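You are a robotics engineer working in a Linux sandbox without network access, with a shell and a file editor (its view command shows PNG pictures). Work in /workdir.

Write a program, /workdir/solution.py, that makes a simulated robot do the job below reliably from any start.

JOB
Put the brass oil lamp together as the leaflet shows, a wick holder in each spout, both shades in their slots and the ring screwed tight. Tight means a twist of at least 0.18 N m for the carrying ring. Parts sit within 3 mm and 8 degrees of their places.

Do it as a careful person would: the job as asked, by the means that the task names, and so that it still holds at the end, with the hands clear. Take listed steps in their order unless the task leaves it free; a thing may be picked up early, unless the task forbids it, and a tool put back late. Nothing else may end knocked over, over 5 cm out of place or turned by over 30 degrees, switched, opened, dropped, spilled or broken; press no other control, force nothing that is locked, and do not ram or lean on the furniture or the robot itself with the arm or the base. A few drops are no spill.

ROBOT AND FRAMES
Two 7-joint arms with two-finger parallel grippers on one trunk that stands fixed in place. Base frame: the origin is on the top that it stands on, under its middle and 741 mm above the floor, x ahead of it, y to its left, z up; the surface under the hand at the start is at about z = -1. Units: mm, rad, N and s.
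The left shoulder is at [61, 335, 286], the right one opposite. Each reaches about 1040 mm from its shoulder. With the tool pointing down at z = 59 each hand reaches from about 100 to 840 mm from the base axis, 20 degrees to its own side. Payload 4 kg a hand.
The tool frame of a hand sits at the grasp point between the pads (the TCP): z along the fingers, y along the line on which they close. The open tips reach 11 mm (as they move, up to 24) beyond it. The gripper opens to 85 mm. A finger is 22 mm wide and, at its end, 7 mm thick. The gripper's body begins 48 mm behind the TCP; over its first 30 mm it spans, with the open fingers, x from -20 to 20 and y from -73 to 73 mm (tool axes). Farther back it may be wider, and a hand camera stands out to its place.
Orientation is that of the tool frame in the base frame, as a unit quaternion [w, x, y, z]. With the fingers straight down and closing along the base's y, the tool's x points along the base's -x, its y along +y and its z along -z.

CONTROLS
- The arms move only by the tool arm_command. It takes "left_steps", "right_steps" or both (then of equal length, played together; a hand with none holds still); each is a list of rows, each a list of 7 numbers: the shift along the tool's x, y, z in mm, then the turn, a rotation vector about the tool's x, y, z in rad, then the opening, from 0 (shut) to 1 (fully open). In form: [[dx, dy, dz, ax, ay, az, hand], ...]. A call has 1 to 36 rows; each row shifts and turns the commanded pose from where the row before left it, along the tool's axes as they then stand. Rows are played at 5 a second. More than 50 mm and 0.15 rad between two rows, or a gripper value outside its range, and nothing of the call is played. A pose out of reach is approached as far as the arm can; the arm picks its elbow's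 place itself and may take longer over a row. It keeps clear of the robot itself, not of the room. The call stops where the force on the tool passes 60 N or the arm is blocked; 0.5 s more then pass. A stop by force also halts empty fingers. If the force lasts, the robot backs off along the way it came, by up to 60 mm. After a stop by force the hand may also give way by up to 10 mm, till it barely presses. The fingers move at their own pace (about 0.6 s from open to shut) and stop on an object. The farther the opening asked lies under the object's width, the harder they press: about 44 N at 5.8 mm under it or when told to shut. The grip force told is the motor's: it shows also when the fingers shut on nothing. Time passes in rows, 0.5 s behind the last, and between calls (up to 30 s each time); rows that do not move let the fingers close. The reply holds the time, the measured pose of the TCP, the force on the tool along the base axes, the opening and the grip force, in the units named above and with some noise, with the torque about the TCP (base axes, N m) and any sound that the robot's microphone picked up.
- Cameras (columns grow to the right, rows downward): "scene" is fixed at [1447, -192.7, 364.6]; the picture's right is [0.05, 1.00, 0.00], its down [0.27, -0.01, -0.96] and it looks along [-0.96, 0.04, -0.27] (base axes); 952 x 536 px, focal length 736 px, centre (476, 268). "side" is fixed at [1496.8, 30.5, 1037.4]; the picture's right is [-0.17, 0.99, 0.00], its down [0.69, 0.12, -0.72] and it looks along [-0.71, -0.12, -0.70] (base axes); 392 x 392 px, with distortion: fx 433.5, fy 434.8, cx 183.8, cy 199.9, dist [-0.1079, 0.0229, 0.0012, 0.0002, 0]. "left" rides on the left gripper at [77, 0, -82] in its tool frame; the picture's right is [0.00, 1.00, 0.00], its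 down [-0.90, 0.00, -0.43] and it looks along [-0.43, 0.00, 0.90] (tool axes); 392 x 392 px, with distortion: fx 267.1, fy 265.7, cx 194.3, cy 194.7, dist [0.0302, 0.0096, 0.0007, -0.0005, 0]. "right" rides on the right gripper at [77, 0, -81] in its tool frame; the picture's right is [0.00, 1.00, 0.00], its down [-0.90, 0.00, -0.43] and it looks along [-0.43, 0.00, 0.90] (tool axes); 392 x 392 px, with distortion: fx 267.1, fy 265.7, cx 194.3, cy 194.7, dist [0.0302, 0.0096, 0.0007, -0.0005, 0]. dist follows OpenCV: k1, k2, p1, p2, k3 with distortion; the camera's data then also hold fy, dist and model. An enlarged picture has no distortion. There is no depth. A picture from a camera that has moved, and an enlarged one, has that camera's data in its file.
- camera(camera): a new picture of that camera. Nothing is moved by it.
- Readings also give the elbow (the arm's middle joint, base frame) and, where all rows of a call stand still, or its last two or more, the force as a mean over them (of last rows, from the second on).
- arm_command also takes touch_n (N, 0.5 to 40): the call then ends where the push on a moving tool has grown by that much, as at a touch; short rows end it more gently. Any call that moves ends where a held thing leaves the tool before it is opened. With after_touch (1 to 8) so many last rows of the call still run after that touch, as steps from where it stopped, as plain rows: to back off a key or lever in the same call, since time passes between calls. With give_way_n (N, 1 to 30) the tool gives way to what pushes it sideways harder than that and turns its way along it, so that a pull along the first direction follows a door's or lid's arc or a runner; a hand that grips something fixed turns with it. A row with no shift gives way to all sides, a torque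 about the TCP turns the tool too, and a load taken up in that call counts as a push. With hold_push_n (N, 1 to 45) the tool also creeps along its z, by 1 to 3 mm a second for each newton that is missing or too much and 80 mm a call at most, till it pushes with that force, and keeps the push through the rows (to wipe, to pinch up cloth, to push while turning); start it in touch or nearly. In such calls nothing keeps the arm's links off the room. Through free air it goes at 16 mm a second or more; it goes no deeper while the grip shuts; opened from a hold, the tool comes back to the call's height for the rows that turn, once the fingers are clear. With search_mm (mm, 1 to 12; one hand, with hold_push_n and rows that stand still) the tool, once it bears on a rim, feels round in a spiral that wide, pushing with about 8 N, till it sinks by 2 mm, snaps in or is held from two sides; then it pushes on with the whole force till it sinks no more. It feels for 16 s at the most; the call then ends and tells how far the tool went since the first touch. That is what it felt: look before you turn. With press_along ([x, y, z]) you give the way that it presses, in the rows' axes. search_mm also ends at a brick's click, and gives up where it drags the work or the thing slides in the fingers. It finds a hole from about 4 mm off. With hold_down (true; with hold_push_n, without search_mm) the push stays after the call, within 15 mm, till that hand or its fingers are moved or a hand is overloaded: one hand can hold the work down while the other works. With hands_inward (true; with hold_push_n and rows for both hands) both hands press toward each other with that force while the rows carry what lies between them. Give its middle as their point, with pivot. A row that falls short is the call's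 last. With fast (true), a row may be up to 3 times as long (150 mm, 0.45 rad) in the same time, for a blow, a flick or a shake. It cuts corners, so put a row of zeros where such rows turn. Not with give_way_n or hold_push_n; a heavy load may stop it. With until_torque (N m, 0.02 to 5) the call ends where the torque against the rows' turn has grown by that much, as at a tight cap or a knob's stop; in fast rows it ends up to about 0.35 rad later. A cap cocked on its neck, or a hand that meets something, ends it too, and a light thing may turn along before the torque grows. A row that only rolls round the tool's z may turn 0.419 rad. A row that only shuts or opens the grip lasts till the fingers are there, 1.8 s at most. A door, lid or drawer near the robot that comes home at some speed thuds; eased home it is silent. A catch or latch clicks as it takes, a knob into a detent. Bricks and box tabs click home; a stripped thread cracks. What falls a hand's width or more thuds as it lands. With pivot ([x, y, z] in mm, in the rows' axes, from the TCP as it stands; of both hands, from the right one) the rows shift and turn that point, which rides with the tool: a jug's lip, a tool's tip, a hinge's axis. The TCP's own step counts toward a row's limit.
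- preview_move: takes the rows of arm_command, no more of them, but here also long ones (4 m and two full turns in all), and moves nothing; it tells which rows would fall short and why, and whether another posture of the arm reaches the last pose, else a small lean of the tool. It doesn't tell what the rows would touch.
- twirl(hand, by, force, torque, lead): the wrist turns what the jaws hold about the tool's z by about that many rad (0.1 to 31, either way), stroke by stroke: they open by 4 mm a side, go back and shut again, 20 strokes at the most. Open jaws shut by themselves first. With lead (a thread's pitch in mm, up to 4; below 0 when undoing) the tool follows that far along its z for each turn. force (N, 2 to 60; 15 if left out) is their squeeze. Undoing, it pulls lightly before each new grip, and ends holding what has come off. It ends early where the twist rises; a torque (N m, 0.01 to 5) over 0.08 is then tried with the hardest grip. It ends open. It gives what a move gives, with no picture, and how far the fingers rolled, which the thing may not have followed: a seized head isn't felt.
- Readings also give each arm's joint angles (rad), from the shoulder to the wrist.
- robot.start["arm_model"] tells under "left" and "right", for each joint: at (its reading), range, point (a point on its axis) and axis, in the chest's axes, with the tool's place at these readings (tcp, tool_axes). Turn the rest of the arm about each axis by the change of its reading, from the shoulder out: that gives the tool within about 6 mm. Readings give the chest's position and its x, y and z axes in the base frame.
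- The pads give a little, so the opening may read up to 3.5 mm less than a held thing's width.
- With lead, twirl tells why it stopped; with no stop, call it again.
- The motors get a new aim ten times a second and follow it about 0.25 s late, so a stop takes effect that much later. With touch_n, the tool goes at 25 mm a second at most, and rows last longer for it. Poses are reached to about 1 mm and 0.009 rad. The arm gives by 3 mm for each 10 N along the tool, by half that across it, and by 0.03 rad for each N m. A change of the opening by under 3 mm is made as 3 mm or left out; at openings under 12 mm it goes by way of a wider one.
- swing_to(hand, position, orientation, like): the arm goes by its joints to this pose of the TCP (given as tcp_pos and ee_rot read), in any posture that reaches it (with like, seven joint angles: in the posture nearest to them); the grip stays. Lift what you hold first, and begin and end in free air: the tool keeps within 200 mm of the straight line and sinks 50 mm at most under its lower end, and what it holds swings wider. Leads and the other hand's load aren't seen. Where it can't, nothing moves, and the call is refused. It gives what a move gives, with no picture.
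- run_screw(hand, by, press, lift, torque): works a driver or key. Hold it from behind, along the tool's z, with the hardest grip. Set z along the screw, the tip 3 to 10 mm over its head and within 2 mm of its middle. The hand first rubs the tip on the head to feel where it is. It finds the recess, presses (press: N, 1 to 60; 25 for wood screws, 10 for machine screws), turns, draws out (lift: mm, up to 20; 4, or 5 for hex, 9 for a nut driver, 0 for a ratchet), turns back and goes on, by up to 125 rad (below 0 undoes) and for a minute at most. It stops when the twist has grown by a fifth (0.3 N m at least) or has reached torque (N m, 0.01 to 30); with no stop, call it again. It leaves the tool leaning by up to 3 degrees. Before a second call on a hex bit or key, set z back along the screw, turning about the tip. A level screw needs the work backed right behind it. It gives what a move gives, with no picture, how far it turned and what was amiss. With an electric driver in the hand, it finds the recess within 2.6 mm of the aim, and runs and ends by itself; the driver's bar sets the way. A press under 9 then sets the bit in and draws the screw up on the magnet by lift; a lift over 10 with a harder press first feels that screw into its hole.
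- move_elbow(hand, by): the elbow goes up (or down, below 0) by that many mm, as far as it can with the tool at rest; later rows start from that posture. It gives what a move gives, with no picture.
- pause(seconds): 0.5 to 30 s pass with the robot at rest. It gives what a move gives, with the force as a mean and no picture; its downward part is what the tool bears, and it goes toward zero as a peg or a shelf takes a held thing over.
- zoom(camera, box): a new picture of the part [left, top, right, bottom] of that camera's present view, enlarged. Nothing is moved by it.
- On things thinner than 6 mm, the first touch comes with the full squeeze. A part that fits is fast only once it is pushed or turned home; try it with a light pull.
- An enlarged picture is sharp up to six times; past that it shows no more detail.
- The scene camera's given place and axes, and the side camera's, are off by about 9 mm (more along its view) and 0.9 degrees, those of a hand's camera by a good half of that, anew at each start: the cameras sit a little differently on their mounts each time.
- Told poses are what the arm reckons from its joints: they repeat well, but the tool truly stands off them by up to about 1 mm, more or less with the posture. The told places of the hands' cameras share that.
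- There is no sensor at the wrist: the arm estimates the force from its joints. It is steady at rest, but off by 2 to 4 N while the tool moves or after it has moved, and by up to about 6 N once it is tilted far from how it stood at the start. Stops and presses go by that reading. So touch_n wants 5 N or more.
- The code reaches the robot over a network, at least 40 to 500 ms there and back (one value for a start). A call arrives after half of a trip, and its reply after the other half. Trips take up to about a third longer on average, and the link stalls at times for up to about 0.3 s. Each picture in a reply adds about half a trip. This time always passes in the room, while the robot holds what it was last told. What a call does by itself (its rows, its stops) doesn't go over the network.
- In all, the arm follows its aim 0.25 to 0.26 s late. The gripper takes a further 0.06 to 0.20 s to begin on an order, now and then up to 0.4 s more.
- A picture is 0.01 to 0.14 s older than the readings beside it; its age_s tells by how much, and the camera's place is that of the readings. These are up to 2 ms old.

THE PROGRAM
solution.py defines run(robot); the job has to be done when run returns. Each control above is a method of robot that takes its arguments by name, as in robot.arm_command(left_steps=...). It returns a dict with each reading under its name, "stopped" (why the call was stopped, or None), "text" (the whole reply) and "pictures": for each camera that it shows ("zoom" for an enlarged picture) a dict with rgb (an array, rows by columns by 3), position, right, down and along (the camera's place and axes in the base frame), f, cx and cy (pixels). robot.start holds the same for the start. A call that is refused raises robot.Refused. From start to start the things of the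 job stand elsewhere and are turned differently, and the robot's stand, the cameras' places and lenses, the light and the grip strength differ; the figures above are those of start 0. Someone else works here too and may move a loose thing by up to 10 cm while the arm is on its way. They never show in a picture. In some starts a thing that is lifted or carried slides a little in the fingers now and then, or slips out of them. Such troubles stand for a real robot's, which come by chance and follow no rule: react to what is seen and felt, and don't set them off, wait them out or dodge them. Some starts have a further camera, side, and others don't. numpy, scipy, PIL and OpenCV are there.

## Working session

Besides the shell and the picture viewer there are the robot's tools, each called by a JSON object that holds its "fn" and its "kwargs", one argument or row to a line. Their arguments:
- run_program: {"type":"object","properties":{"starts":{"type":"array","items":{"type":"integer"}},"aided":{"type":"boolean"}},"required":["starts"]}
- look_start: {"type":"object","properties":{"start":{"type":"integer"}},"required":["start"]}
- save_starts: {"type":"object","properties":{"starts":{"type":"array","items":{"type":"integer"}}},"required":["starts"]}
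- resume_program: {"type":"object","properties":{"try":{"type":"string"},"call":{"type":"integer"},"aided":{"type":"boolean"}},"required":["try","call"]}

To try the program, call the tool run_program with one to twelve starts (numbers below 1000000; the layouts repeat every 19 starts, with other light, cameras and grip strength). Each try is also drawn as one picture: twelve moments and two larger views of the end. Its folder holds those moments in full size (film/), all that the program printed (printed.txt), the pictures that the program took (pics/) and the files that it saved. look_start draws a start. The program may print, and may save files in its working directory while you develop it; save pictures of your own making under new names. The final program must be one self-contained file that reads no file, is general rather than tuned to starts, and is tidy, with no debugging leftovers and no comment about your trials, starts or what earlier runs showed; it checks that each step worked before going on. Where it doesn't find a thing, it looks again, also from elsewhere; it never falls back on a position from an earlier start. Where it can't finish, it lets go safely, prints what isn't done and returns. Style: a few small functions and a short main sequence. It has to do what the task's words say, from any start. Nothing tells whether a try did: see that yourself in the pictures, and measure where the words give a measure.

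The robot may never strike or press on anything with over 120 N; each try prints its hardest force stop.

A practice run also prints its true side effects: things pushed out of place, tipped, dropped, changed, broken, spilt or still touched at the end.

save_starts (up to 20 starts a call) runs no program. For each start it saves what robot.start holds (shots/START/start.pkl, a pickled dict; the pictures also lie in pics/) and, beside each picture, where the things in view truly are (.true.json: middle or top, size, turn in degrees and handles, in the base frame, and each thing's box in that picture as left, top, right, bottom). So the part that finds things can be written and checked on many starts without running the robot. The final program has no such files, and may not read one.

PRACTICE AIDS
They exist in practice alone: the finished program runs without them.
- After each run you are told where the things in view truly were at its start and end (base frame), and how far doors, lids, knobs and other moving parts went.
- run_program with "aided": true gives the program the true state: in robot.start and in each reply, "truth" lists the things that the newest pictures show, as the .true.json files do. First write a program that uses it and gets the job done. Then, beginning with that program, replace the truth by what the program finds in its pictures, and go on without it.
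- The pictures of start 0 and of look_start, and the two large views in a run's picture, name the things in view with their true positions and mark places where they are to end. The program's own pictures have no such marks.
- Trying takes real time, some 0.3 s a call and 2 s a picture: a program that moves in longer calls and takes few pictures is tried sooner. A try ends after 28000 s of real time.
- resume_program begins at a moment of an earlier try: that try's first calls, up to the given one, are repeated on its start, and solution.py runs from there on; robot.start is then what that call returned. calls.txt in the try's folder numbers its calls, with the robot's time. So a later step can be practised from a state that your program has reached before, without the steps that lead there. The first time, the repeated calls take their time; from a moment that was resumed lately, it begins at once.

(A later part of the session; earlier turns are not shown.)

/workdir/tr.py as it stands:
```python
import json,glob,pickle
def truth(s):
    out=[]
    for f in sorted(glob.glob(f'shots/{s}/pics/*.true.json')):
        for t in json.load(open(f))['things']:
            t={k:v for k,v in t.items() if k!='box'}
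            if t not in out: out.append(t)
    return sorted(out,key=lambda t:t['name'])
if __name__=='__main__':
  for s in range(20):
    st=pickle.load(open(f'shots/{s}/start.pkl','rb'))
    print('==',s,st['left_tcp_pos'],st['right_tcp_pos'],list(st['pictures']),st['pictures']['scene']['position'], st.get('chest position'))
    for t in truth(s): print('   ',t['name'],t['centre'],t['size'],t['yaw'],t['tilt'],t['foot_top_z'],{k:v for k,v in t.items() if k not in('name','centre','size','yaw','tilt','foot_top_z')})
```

View /tmp/m0.png

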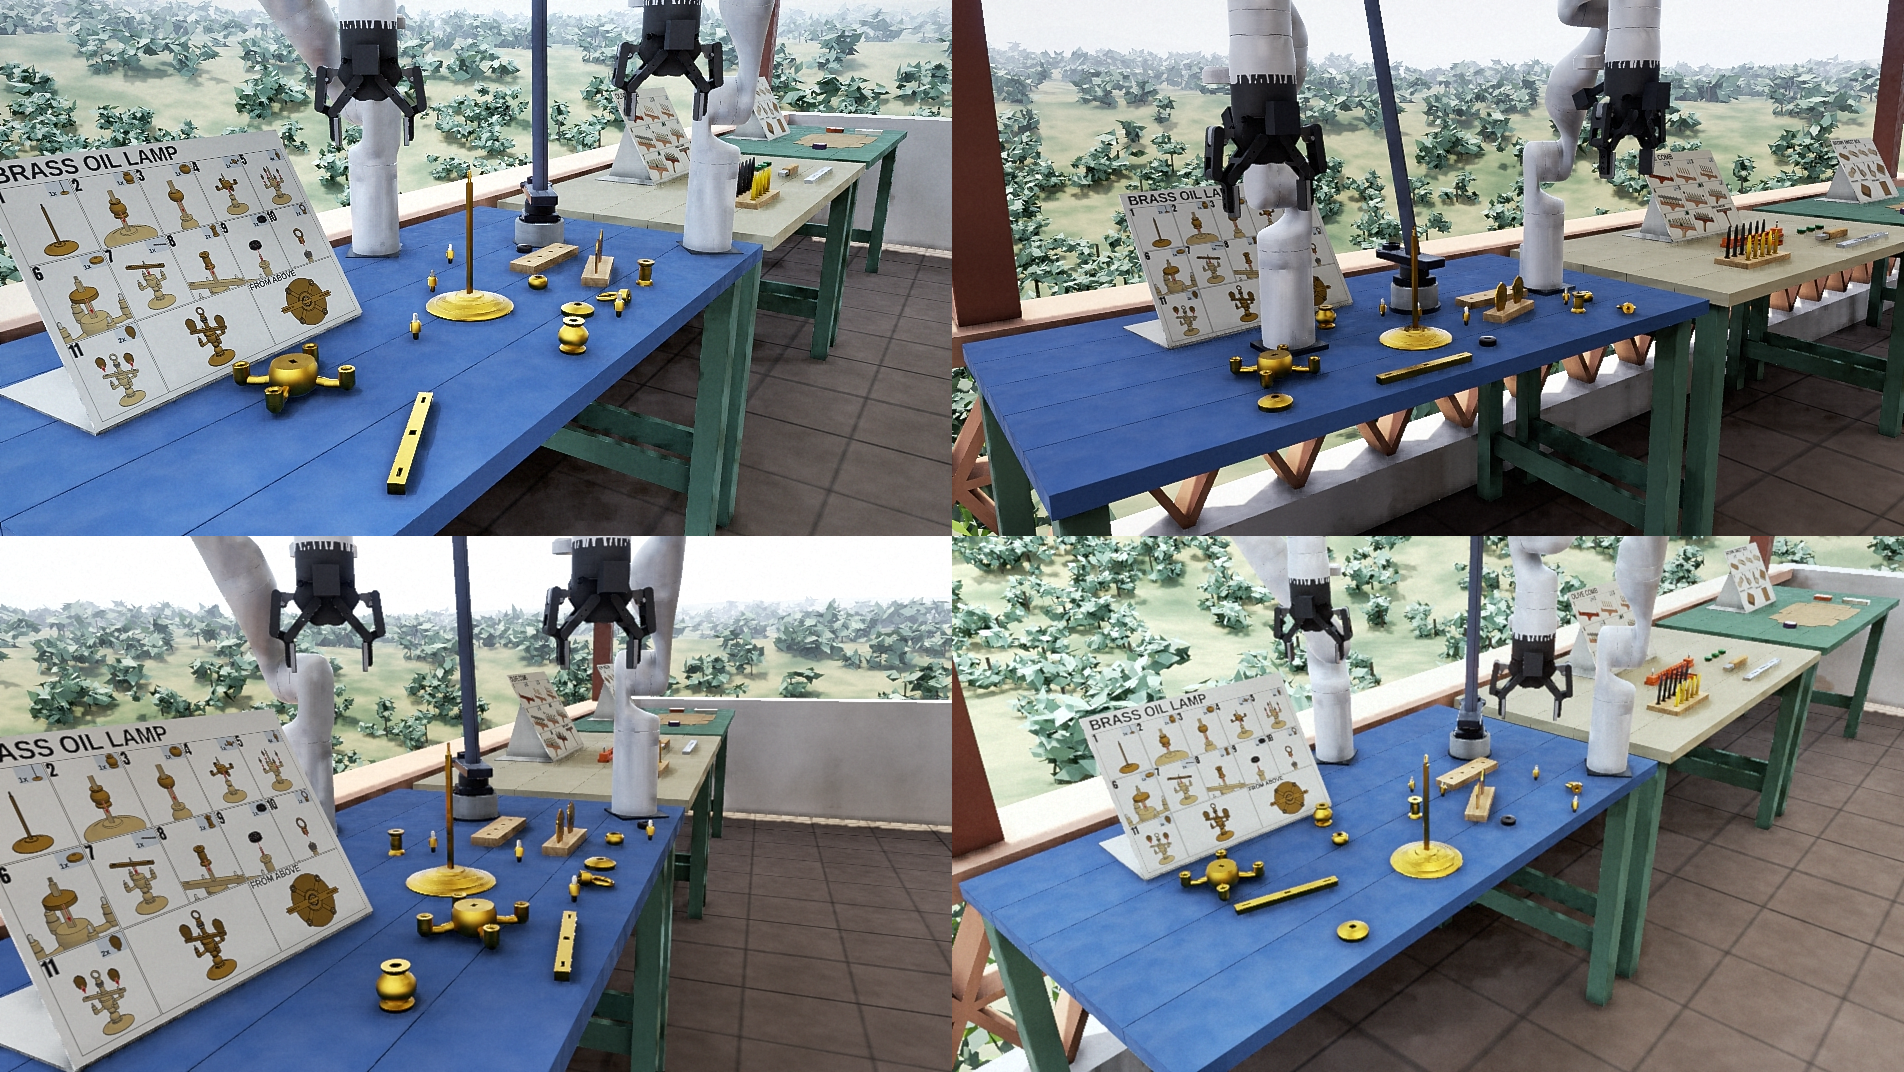

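View /tmp/m4.png

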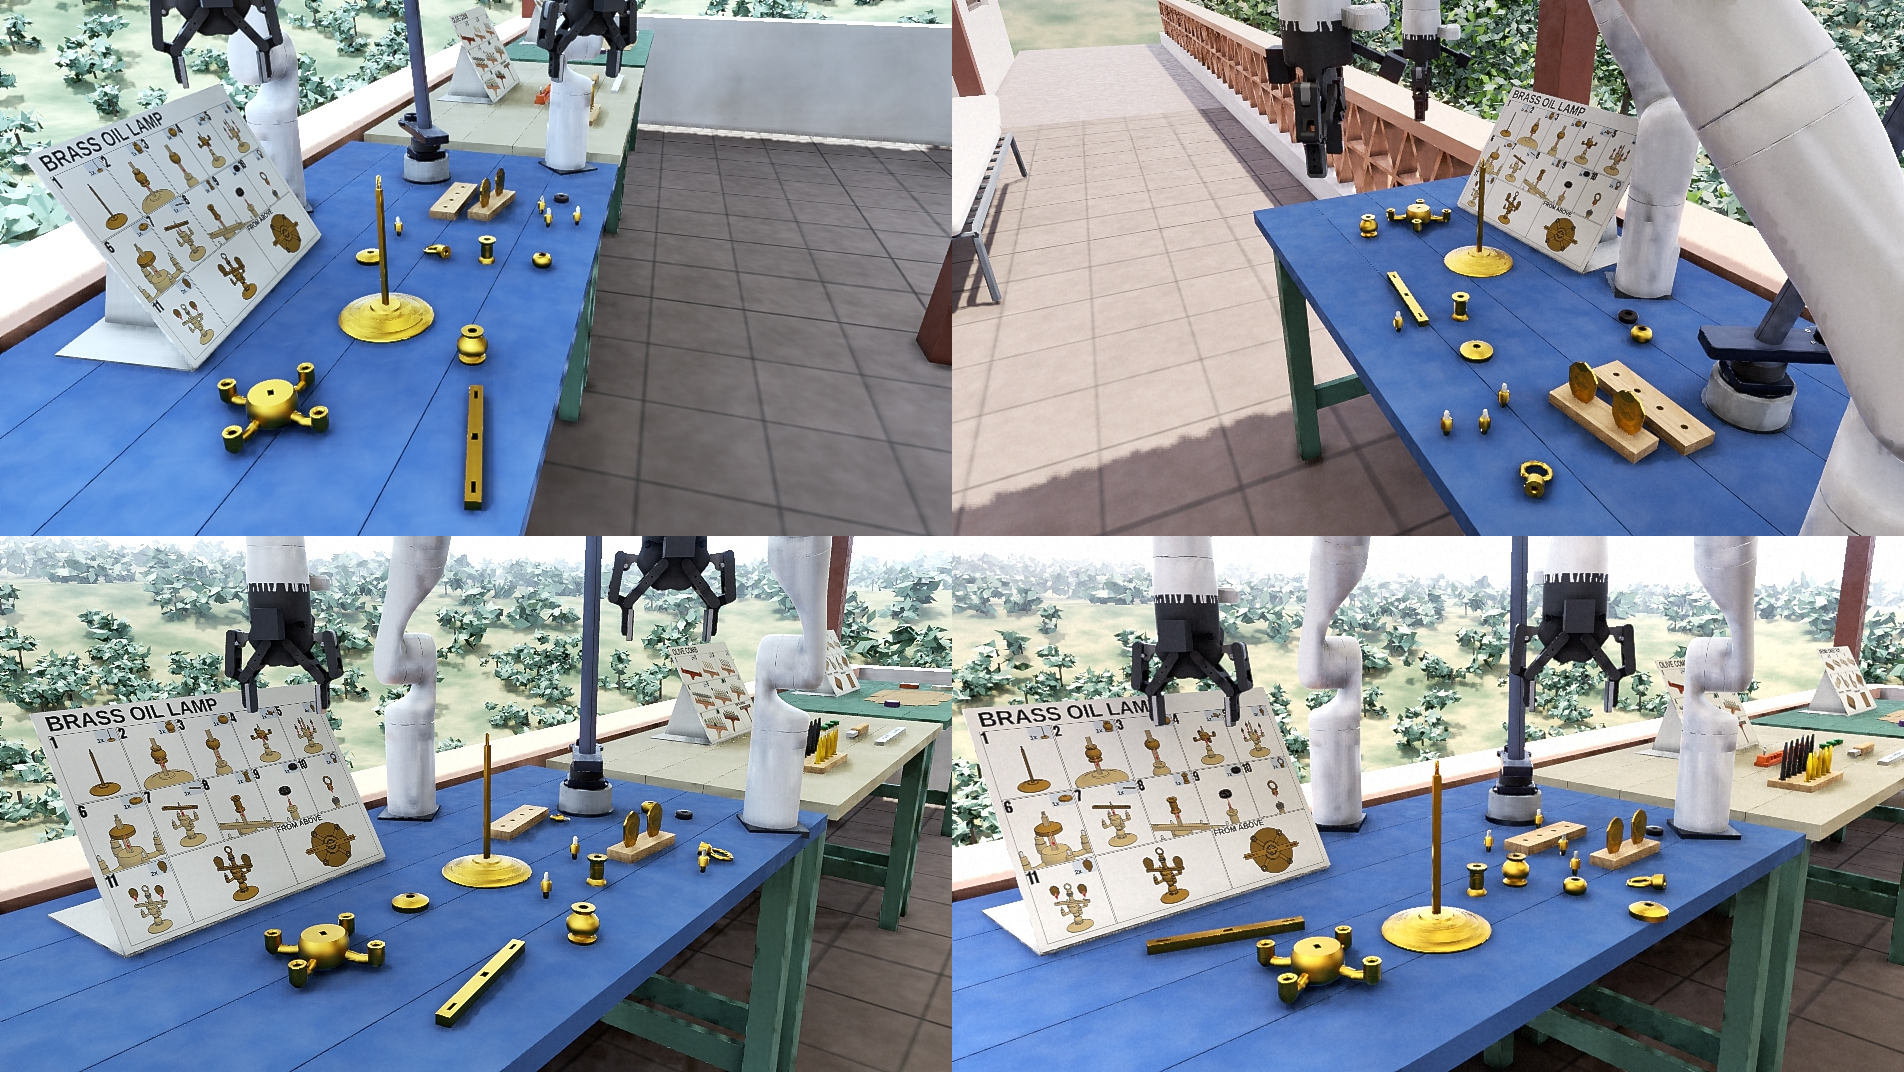

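View /tmp/m8.png

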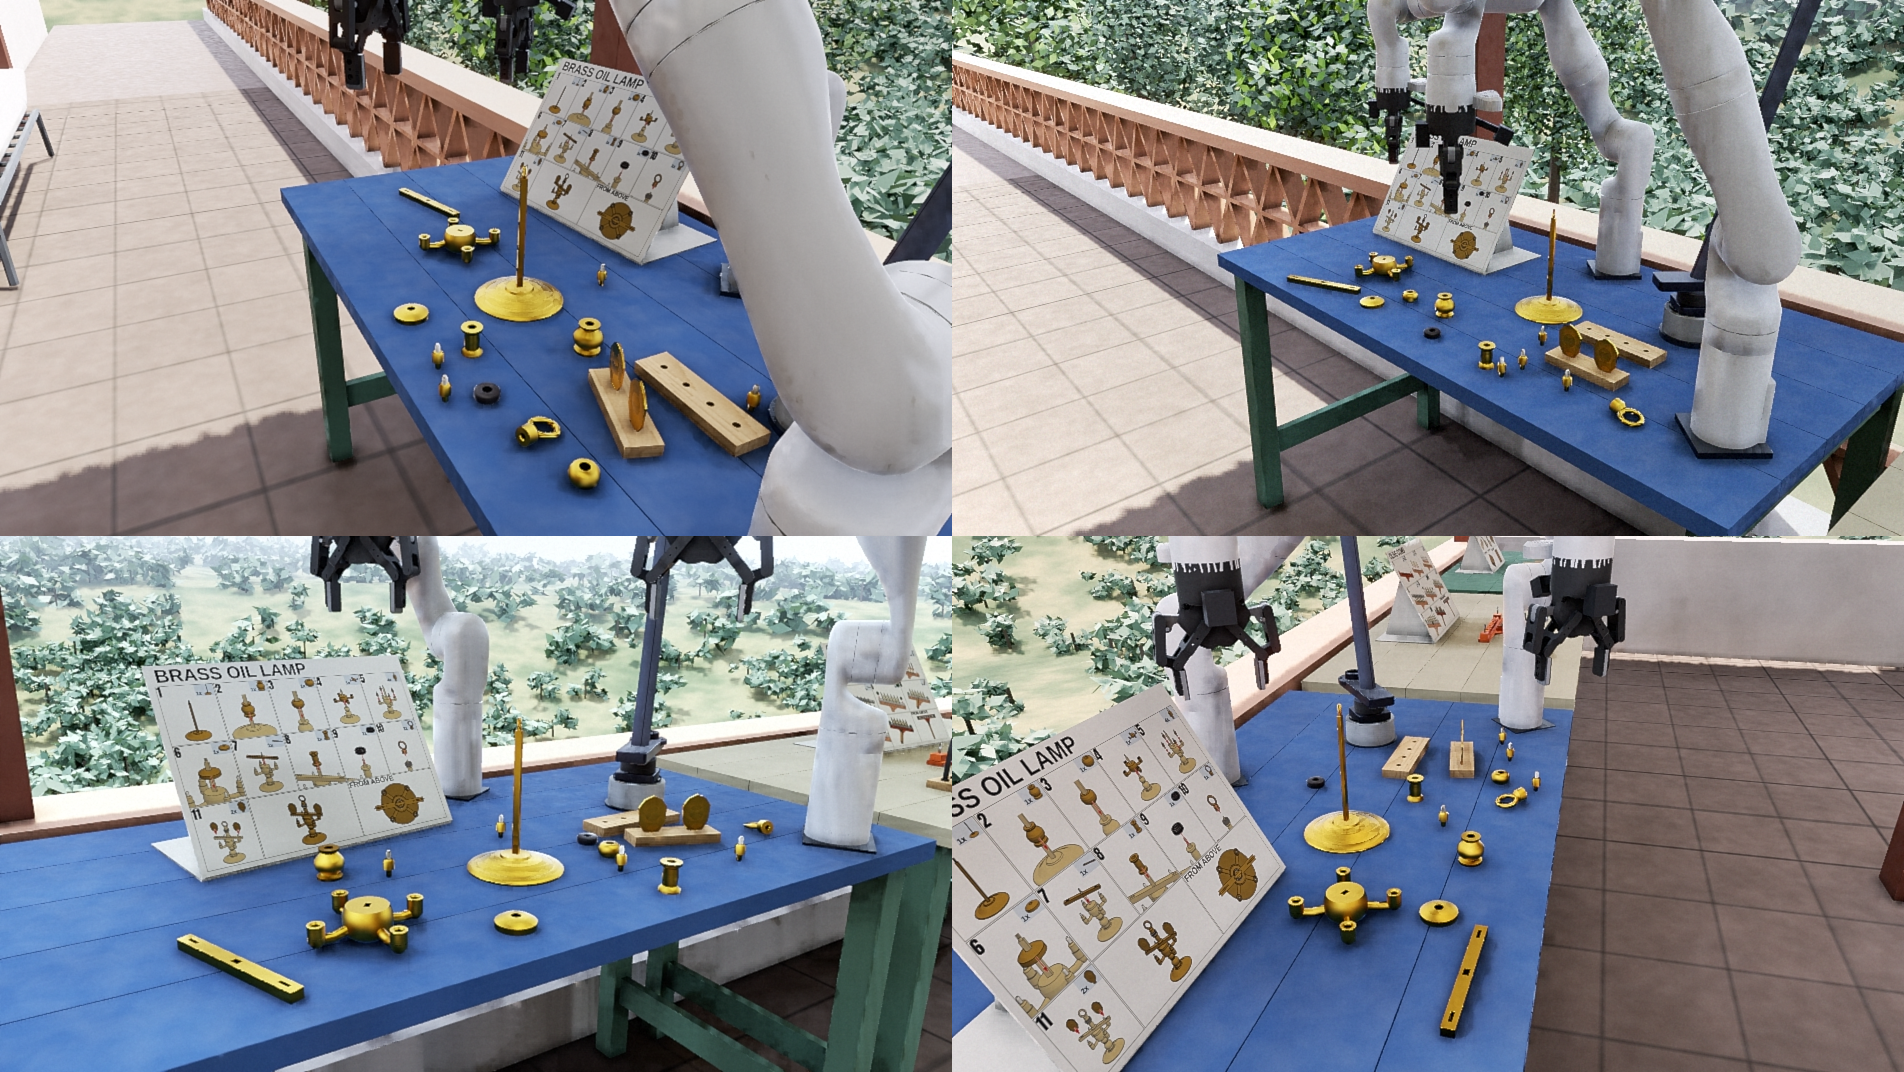

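View /tmp/m12.png

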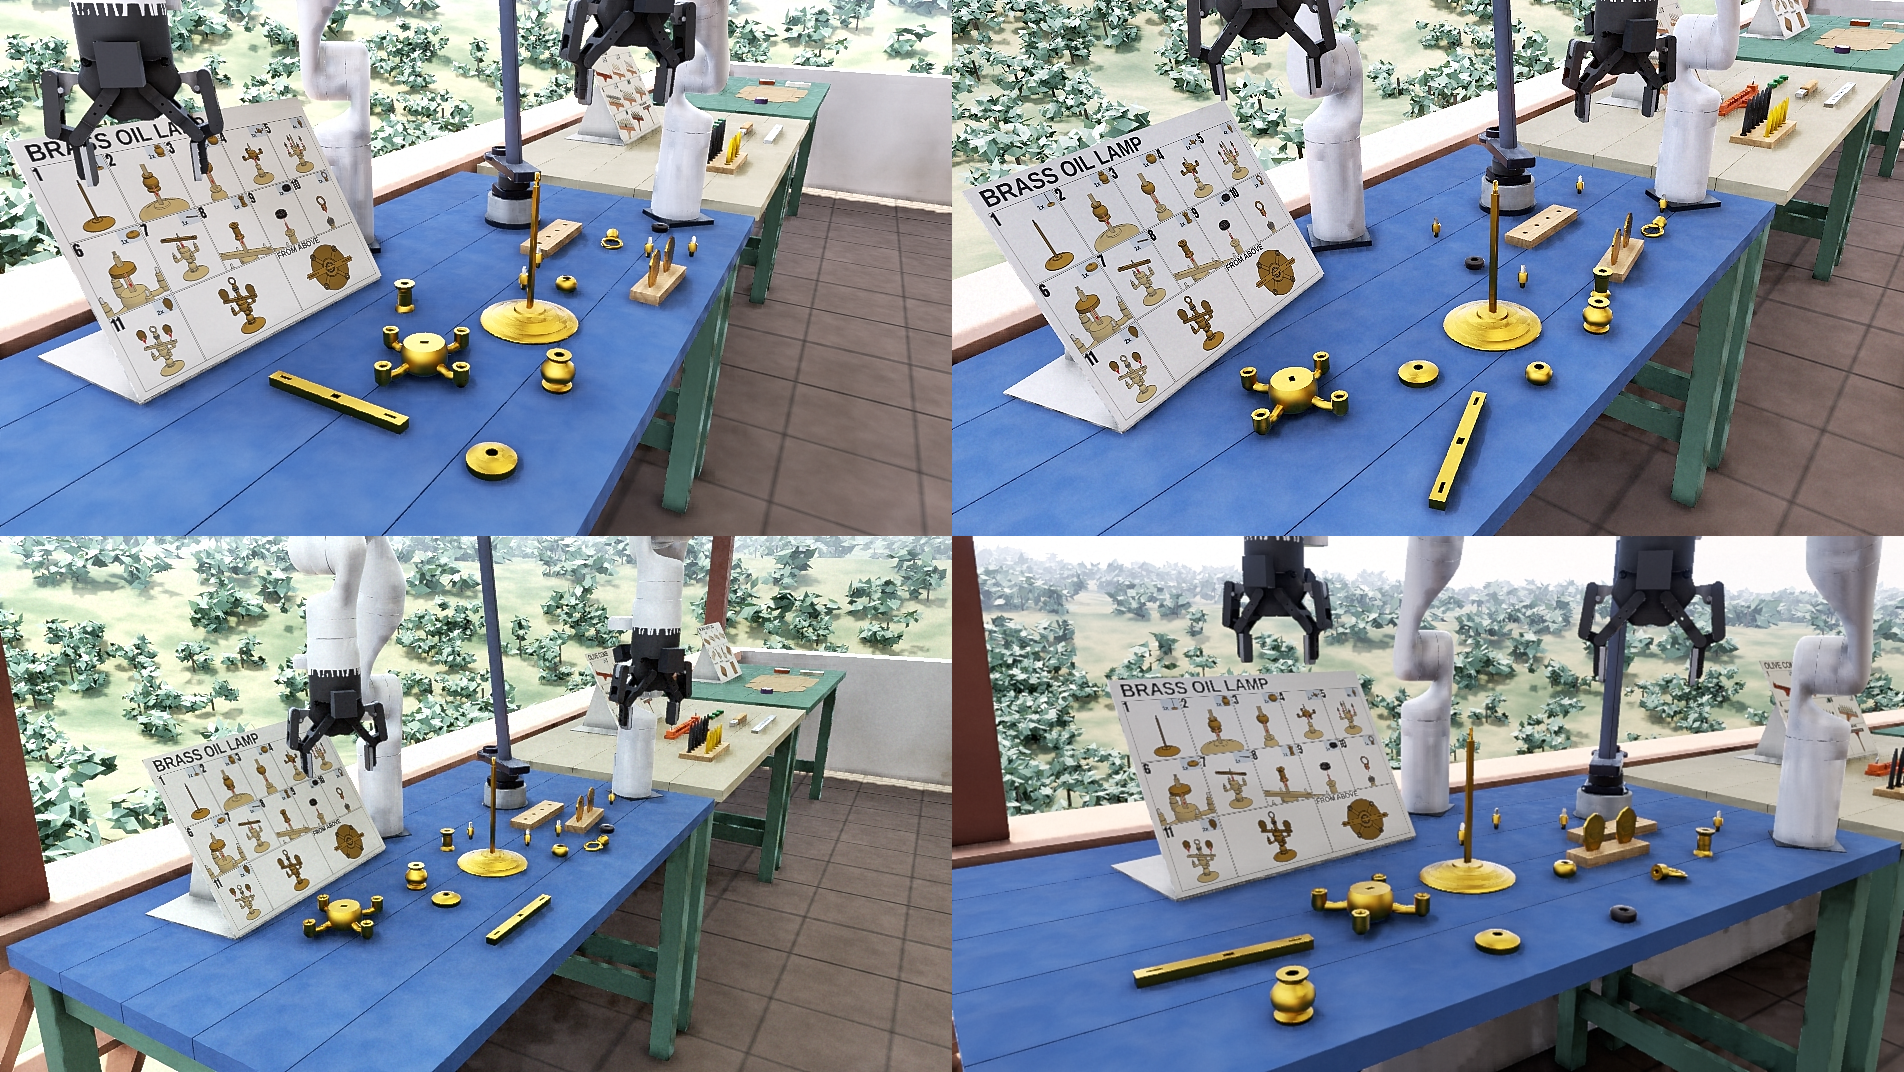

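View /tmp/m16.png

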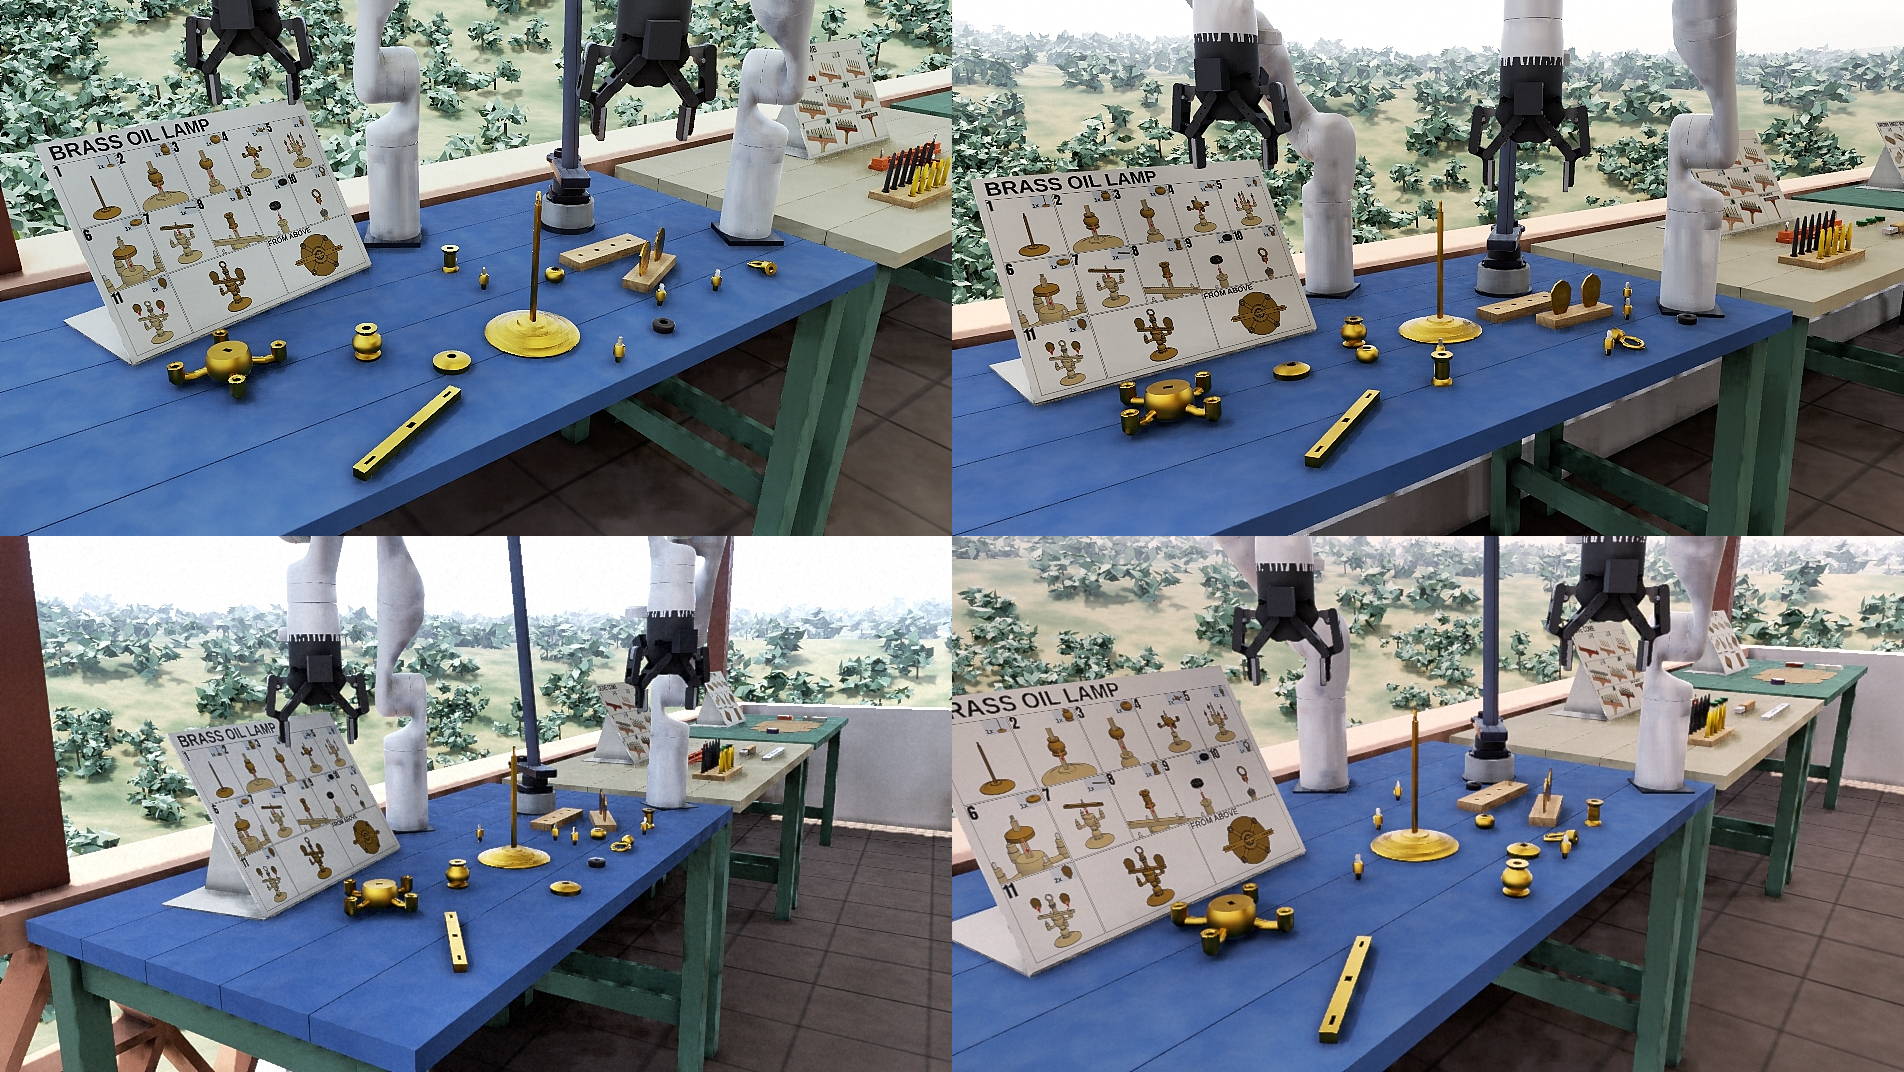

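```bash
cd /workdir; python3 - <<'E'
from tr import *
import numpy as np
ab={'ball turning':'ball','carrying ring':'ring','font cover':'cover','lamp foot':'FOOT','lamp shade':'sh','oil font':'font','oil lamp leaflet':'leaf','shade arm':'arm','spool turning':'spool','vase turning':'vase','wick holder':'w','wooden collar':'col'}
sizes=set()
for s in range(19):
    st=pickle.load(open(f'shots/{s}/start.pkl','rb'))
    T=truth(s)
    print(s,'side' in st['pictures'],'z',T[0]['foot_top_z'][0],' '.join(f"{ab.get(t['name'],t['name'])}({t['centre'][0]:.0f},{t['centre'][1]:.0f}{',T%d'%t['tilt'] if t['tilt'] not in (0,101) else ''})" for t in T))
    for t in T: sizes.add((t['name'],tuple(t['size'])))
print(sorted(sizes))
E
cat > solution.py <<'E'
from PIL import Image
def run(robot):
    def z(n,box):
        r=robot.zoom(camera='scene',box=box); p=r['pictures']['zoom']
        print(n,p['rgb'].shape,{k:v for k,v in p.items() if k!='rgb'})
    z('l',[20,150,400,420])
    z('l1',[30,170,200,290])
    z('l2',[180,160,350,270])
    z('l3',[50,250,220,350])
    z('l4',[200,220,370,320])
    z('l5',[90,310,280,420])
    z('l6',[270,270,390,350])
    z('foot',[400,185,580,360])
    z('tip',[450,185,530,250])
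    z('font',[250,365,400,465])
    z('arm',[420,390,540,500])
    z('vase',[520,300,640,420])
    z('sh',[590,255,750,345])
    z('w',[480,255,620,330])
E
```

```text
0 True z -1.0 ball(317,-40) ring(388,69) cover(440,6) FOOT(407,-155) sh(279,65) sh(210,85) font(690,-364) leaf(563,-509) arm(816,-222) spool(300,143) vase(583,-25) w(161,-184) w(537,-231) w(459,63) w(330,-213) col(82,-39)
1 True z -9.0 ball(198,316) ring(305,317) cover(286,-476) FOOT(171,-132) sh(172,85) sh(152,154) font(177,-419) arm(315,-223) spool(244,238) vase(-2,-217) w(78,-53) w(191,261) w(165,-2) w(7,-88) col(279,-53)
2 True z -5.0 ball(282,196) ring(498,82) cover(410,120) FOOT(434,-124) sh(301,89) sh(241,129) font(637,-129) leaf(644,-453) arm(706,-35) spool(253,-186) vase(804,-241) w(557,26) w(271,269) w(352,4) w(259,-124) col(184,299)
3 True z -4.0 ball(497,-217) ring(192,248) cover(784,-130) FOOT(544,-43) sh(340,40) sh(269,46) font(664,-387) arm(696,-262) shade block(305,43) spool(367,-88) vase(419,-270) w(263,-41) w(152,162) w(310,241) w(248,-111) col(376,104)
4 True z -4.0 ball(502,5) ring(390,-135) cover(365,-243) FOOT(557,-281) sh(258,21) sh(211,76) font(716,-464) leaf(358,-496) arm(848,-279) spool(449,-69) vase(699,-213) w(301,122) w(364,100) w(290,-168) w(378,154) col(257,196)
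5 True z 0.0 ball(102,-152) ring(290,151) cover(357,-95) FOOT(352,-408) sh(223,22) sh(177,77) font(486,-599) leaf(203,-593) arm(478,-249) spool(384,-199) vase(586,-523) w(322,24) w(348,77) w(481,-149) w(395,83) col(109,-210)
6 True z -5.0 ball(6,123) ring(260,198) cover(502,-243) FOOT(364,-155) sh(263,64) sh(205,106) font(670,-306) leaf(458,-507) arm(697,-123) spool(389,6) vase(577,-18) w(91,-48,T90) w(290,-24) w(454,-65) w(326,166) col(35,182)
7 True z -9.0 ball(394,64) ring(364,167) cover(467,149) FOOT(535,-120) sh(253,142) sh(199,190) font(666,-237) leaf(415,-500) arm(578,-363) spool(405,-71) vase(361,-16) w(66,40) w(222,67) w(319,74) w(213,-52) col(88,242)
8 True z -9.0 ball(236,174) ring(295,123) cover(533,-58) FOOT(402,-162) sh(230,23) sh(198,88) font(548,-296) leaf(349,-548) arm(682,-465) spool(420,-3) vase(278,-62) w(448,46) w(73,-4) w(415,104) w(293,-251) col(371,80)
9 True z -10.0 ball(520,-168) ring(185,284) cover(597,-149) FOOT(243,-117) sh(242,109) sh(194,163) font(582,-323) leaf(422,-533) arm(710,-245) spool(383,116) vase(450,-96) w(360,154) w(277,39) w(261,199) w(323,128) col(475,-1)
10 True z -4.0 ball(295,26) ring(64,215) cover(580,-11) FOOT(405,-79) sh(202,67) sh(161,126) font(671,-150) leaf(398,-426) arm(797,-222) spool(394,128) vase(543,-289) w(508,-219) w(352,55) w(286,-149) w(235,200) col(250,-20)
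11 True z -2.0 ball(307,127) ring(388,97) cover(622,-156) FOOT(360,-185) sh(229,90) sh(166,125) font(568,-262) leaf(523,-511) arm(745,-184) spool(301,-39) vase(521,-54) w(152,226) w(409,-41) w(232,194) w(365,164) col(172,-174)
12 True z -9.0 ball(341,-38) ring(177,126) cover(706,-280) FOOT(429,-133) sh(389,80) sh(342,134) font(514,-300) leaf(299,-520) arm(565,-410) spool(345,-288) vase(593,-163) w(246,159) w(262,235) w(245,-45) w(322,-101) col(124,255)
13 True z -10.0 ball(562,-151) ring(195,202) cover(517,-289) FOOT(424,-165) sh(315,68) sh(260,115) font(536,-441) arm(661,-276) shade block(288,92) spool(381,15) vase(467,-31) w(-23,158) w(328,-87) w(109,-167) w(111,264) col(238,-136)
14 True z -2.0 ball(344,-58) ring(342,27) cover(445,-345) FOOT(326,-198) sh(223,65) sh(179,122) font(460,-525) leaf(229,-583) arm(562,-266) spool(221,-246) vase(366,-368) w(253,-6) w(115,227) w(272,-91) w(189,-179) col(268,106)
15 True z -1.0 ball(374,-27) ring(334,114) cover(635,-68) FOOT(426,-154) sh(289,5) sh(232,48) font(601,-230) leaf(405,-464) arm(768,-319) spool(201,166) vase(840,-209) w(277,-200) w(49,197) w(161,-169) w(125,-58) col(511,59)
16 True z -9.0 ball(259,-60) ring(222,298) cover(520,-230) FOOT(440,-117) sh(272,82) sh(212,122) font(538,-509) leaf(295,-572) arm(665,-277) spool(215,-230) vase(494,-341) w(302,191) w(517,-12) w(291,-177) w(354,88) col(429,72)
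17 True z -6.0 ball(423,-155) ring(291,213) cover(491,-242) FOOT(270,-77) sh(191,111) sh(139,161) font(643,-335) leaf(424,-469) arm(642,-120) spool(485,-37) vase(361,-193) w(39,229) w(413,-51) w(153,221) w(336,182) col(152,318)
18 True z -2.0 ball(302,9) ring(390,14) cover(583,-201) FOOT(378,-207) sh(221,67) sh(155,95) font(549,-494) leaf(331,-597) arm(727,-432) spool(249,159) vase(496,-354) w(304,116) w(328,-57) w(236,-223) w(281,-77) col(473,-86)
[('ball turning', (32.0, 32.0, 20.0)), ('carrying ring', (41.0, 22.0, 55.0)), ('font cover', (49.0, 49.0, 14.0)), ('lamp foot', (134.0, 134.0, 210.0)), ('lamp shade', (46.0, 3.0, 69.0)), ('oil font', (107.0, 107.0, 36.0)), ('oil lamp leaflet', (420.0, 193.0, 265.0)), ('shade arm', (180.0, 16.0, 12.0)), ('shade block', (140.0, 44.0, 16.0)), ('spool turning', (28.0, 28.0, 40.0)), ('vase turning', (40.0, 40.0, 42.0)), ('wick holder', (15.0, 15.0, 37.0)), ('wooden collar', (32.0, 32.0, 12.0))]
```

{"fn": "run_program", "kwargs": {
  "starts": [6]
}}

```text
start 6: the program ran to its end; ended at 4 s after 14 calls; force stops 0; side effects: none; picture: runs/002_start6/film.png
truly, at the start (base frame, mm): lamp foot middle [364.0, -155.0, 100.0], turned -36.0 degrees; vase turning middle [577.0, -18.0, 16.0], turned -81.0 degrees; ball turning middle [6.0, 123.0, 5.0], turned -93.0 degrees; oil font middle [670.0, -306.0, 13.0], turned 38.0 degrees; wick holder middle [91.0, -48.0, 3.0], turned 164.0 degrees; wick holder middle [290.0, -24.0, 14.0], turned 58.0 degrees; wick holder middle [454.0, -65.0, 14.0], turned 57.0 degrees; wick holder middle [326.0, 166.0, 14.0], turned -43.0 degrees; font cover middle [502.0, -243.0, 2.0], turned 10.0 degrees; shade arm middle [697.0, -123.0, 1.0], turned -20.0 degrees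; lamp shade middle [263.0, 64.0, 35.0], turned 144.0 degrees; lamp shade middle [205.0, 106.0, 35.0], turned 144.0 degrees; spool turning middle [389.0, 6.0, 15.0], turned 145.0 degrees; wooden collar middle [35.0, 182.0, 1.0], turned 38.0 degrees; carrying ring middle [260.0, 198.0, 3.0], turned 164.0 degrees; oil lamp leaflet middle [458.0, -507.0, 128.0], turned 149.0 degrees
truly, at the end (base frame, mm): lamp foot middle [364.0, -155.0, 100.0], turned -36.0 degrees; vase turning middle [577.0, -18.0, 16.0], turned -81.0 degrees; ball turning middle [6.0, 123.0, 5.0], turned -93.0 degrees; oil font middle [670.0, -306.0, 13.0], turned 38.0 degrees; wick holder middle [91.0, -48.0, 3.0], turned 164.0 degrees; wick holder middle [290.0, -24.0, 14.0], turned 58.0 degrees; wick holder middle [454.0, -65.0, 14.0], turned 57.0 degrees; wick holder middle [326.0, 166.0, 14.0], turned -43.0 degrees; font cover middle [502.0, -243.0, 2.0], turned 10.0 degrees; shade arm middle [697.0, -123.0, 1.0], turned -20.0 degrees; lamp shade middle [263.0, 64.0, 35.0], turned 144.0 degrees; lamp shade middle [205.0, 106.0, 35.0], turned 144.0 degrees; spool turning middle [389.0, 6.0, 15.0], turned 145.0 degrees; wooden collar middle [35.0, 182.0, 1.0], turned 38.0 degrees; carrying ring middle [260.0, 198.0, 3.0], turned 164.0 degrees; oil lamp leaflet middle [458.0, -507.0, 128.0], turned 149.0 degrees
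rray([1385.6,  -63.4,  383.2]), 'right': array([-0.13  ,  0.9915,  0.    ]), 'down': array([ 0.271 ,  0.0355, -0.9619]), 'along': array([-0.9538, -0.1251, -0.2733]), 'f': 3946.7, 'cx': 1499.8, 'cy': 257.3, 'age_s': 0.095}
l5 (536, 952, 3) {'position': array([1385.6,  -63.4,  383.2]), 'right': array([-0.13  ,  0.9915,  0.    ]), 'down': array([ 0.271 ,  0.0355, -0.9619]), 'along': array([-0.9538, -0.1251, -0.2733]), 'f': 3587.9, 'cx': 1894.0, 'cy': -204.7, 'age_s': 0.086}
l6 (536, 952, 3) {'position': array([1385.6,  -63.4,  383.2]), 'right': array([-0.13  ,  0.9915,  0.    ]), 'down': array([ 0.271 ,  0.0355, -0.9619]), 'along': array([-0.9538, -0.1251, -0.2733]), 'f': 4933.4, 'cx': 1454.2, 'cy': -13.4, 'age_s': 0.086}
foot (536, 952, 3) {'position': array([1385.6,  -63.4,  383.2]), 'right': array([-0.13  ,  0.9915,  0.    ]), 'down': array([ 0.271 ,  0.0355, -0.9619]), 'along': array([-0.9538, -0.1251, -0.2733]), 'f': 2255.3, 'cx': 433.1, 'cy': 254.2, 'age_s': 0.1}
tip (536, 952, 3) {'position': array([1385.6,  -63.4,  383.2]), 'right': array([-0.13  ,  0.9915,  0.    ]), 'down': array([ 0.271 ,  0.0355, -0.9619]), 'along': array([-0.9538, -0.1251, -0.2733]), 'f': 6071.8, 'cx': 360.6, 'cy': 684.4, 'age_s': 0.09}
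font (536, 952, 3) {'position': array([1385.6,  -63.4,  383.2]), 'right': array([-0.13  ,  0.9915,  0.    ]), 'down': array([ 0.271 ,  0.0355, -0.9619]), 'along': array([-0.9538, -0.1251, -0.2733]), 'f': 3946.7, 'cx': 1285.4, 'cy': -519.9, 'age_s': 0.081}
arm (536, 952, 3) {'position': array([1385.6,  -63.4,  383.2]), 'right': array([-0.13  ,  0.9915,  0.    ]), 'down': array([ 0.271 ,  0.0355, -0.9619]), 'along': array([-0.9538, -0.1251, -0.2733]), 'f': 3587.9, 'cx': 456.5, 'cy': -594.5, 'age_s': 0.081}
vase (536, 952, 3) {'position': array([1385.6,  -63.4,  383.2]), 'right': array([-0.13  ,  0.9915,  0.    ]), 'down': array([ 0.271 ,  0.0355, -0.9619]), 'along': array([-0.9538, -0.1251, -0.2733]), 'f': 3288.9, 'cx': 11.5, 'cy': -142.9, 'age_s': 0.072}
sh (536, 952, 3) {'position': array([1385.6,  -63.4,  383.2]), 'right': array([-0.13  ,  0.9915,  0.    ]), 'down': array([ 0.271 ,  0.0355, -0.9619]), 'along': array([-0.9538, -0.1251, -0.2733]), 'f': 4381.1, 'cx': -678.3, 'cy': 77.6, 'age_s': 0.096}
w (536, 952, 3) {'position': array([1385.6,  -63.4,  383.2]), 'right': array([-0.13  ,  0.9915,  0.    ]), 'down': array([ 0.271 ,  0.0355, -0.9619]), 'along': array([-0.9538, -0.1251, -0.2733]), 'f': 5007.0, 'cx': -27.2, 'cy': 101.4, 'age_s': 0.076}
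```

```bash
cd /workdir; ls runs/002_start6 runs/002_start6/pics; cat > mont.py <<'E'
import sys
from PIL import Image
def mont(files,out,cols,scale=1):
    ims=[Image.open(f) if isinstance(f,str) else Image.fromarray(f) for f in files]
    ims=[i.resize((int(i.width*scale),int(i.height*scale)),Image.LANCZOS) for i in ims]
    w=max(i.width for i in ims);h=max(i.height for i in ims)
    m=Image.new('RGB',(w*cols,h*((len(ims)+cols-1)//cols)))
    for k,i in enumerate(ims): m.paste(i,(k%cols*w,k//cols*h))
    m.save(out)
if __name__=='__main__':
    mont(sys.argv[4:],sys.argv[1],int(sys.argv[2]),float(sys.argv[3]))
E
f=(runs/002_start6/pics/*zoom*.png); python3 mont.py /tmp/a.png 2 1 ${f[@]:1:6};  python3 mont.py /tmp/b.png 2 1 ${f[@]:7:7}
```

```text
runs/002_start6:
calls.txt
film
film.png
pics
printed.txt
solution.py

runs/002_start6/pics:
000_left.json
000_left.png
000_right.json
000_right.png
000_scene.json
000_scene.png
000_side.json
000_side.png
001_zoom.json
001_zoom.png
002_zoom.json
002_zoom.png
003_zoom.json
003_zoom.png
004_zoom.json
004_zoom.png
005_zoom.json
005_zoom.png
006_zoom.json
006_zoom.png
007_zoom.json
007_zoom.png
008_zoom.json
008_zoom.png
009_zoom.json
009_zoom.png
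010_zoom.json
010_zoom.png
011_zoom.json
011_zoom.png
012_zoom.json
012_zoom.png
013_zoom.json
013_zoom.png
014_zoom.json
014_zoom.png
```

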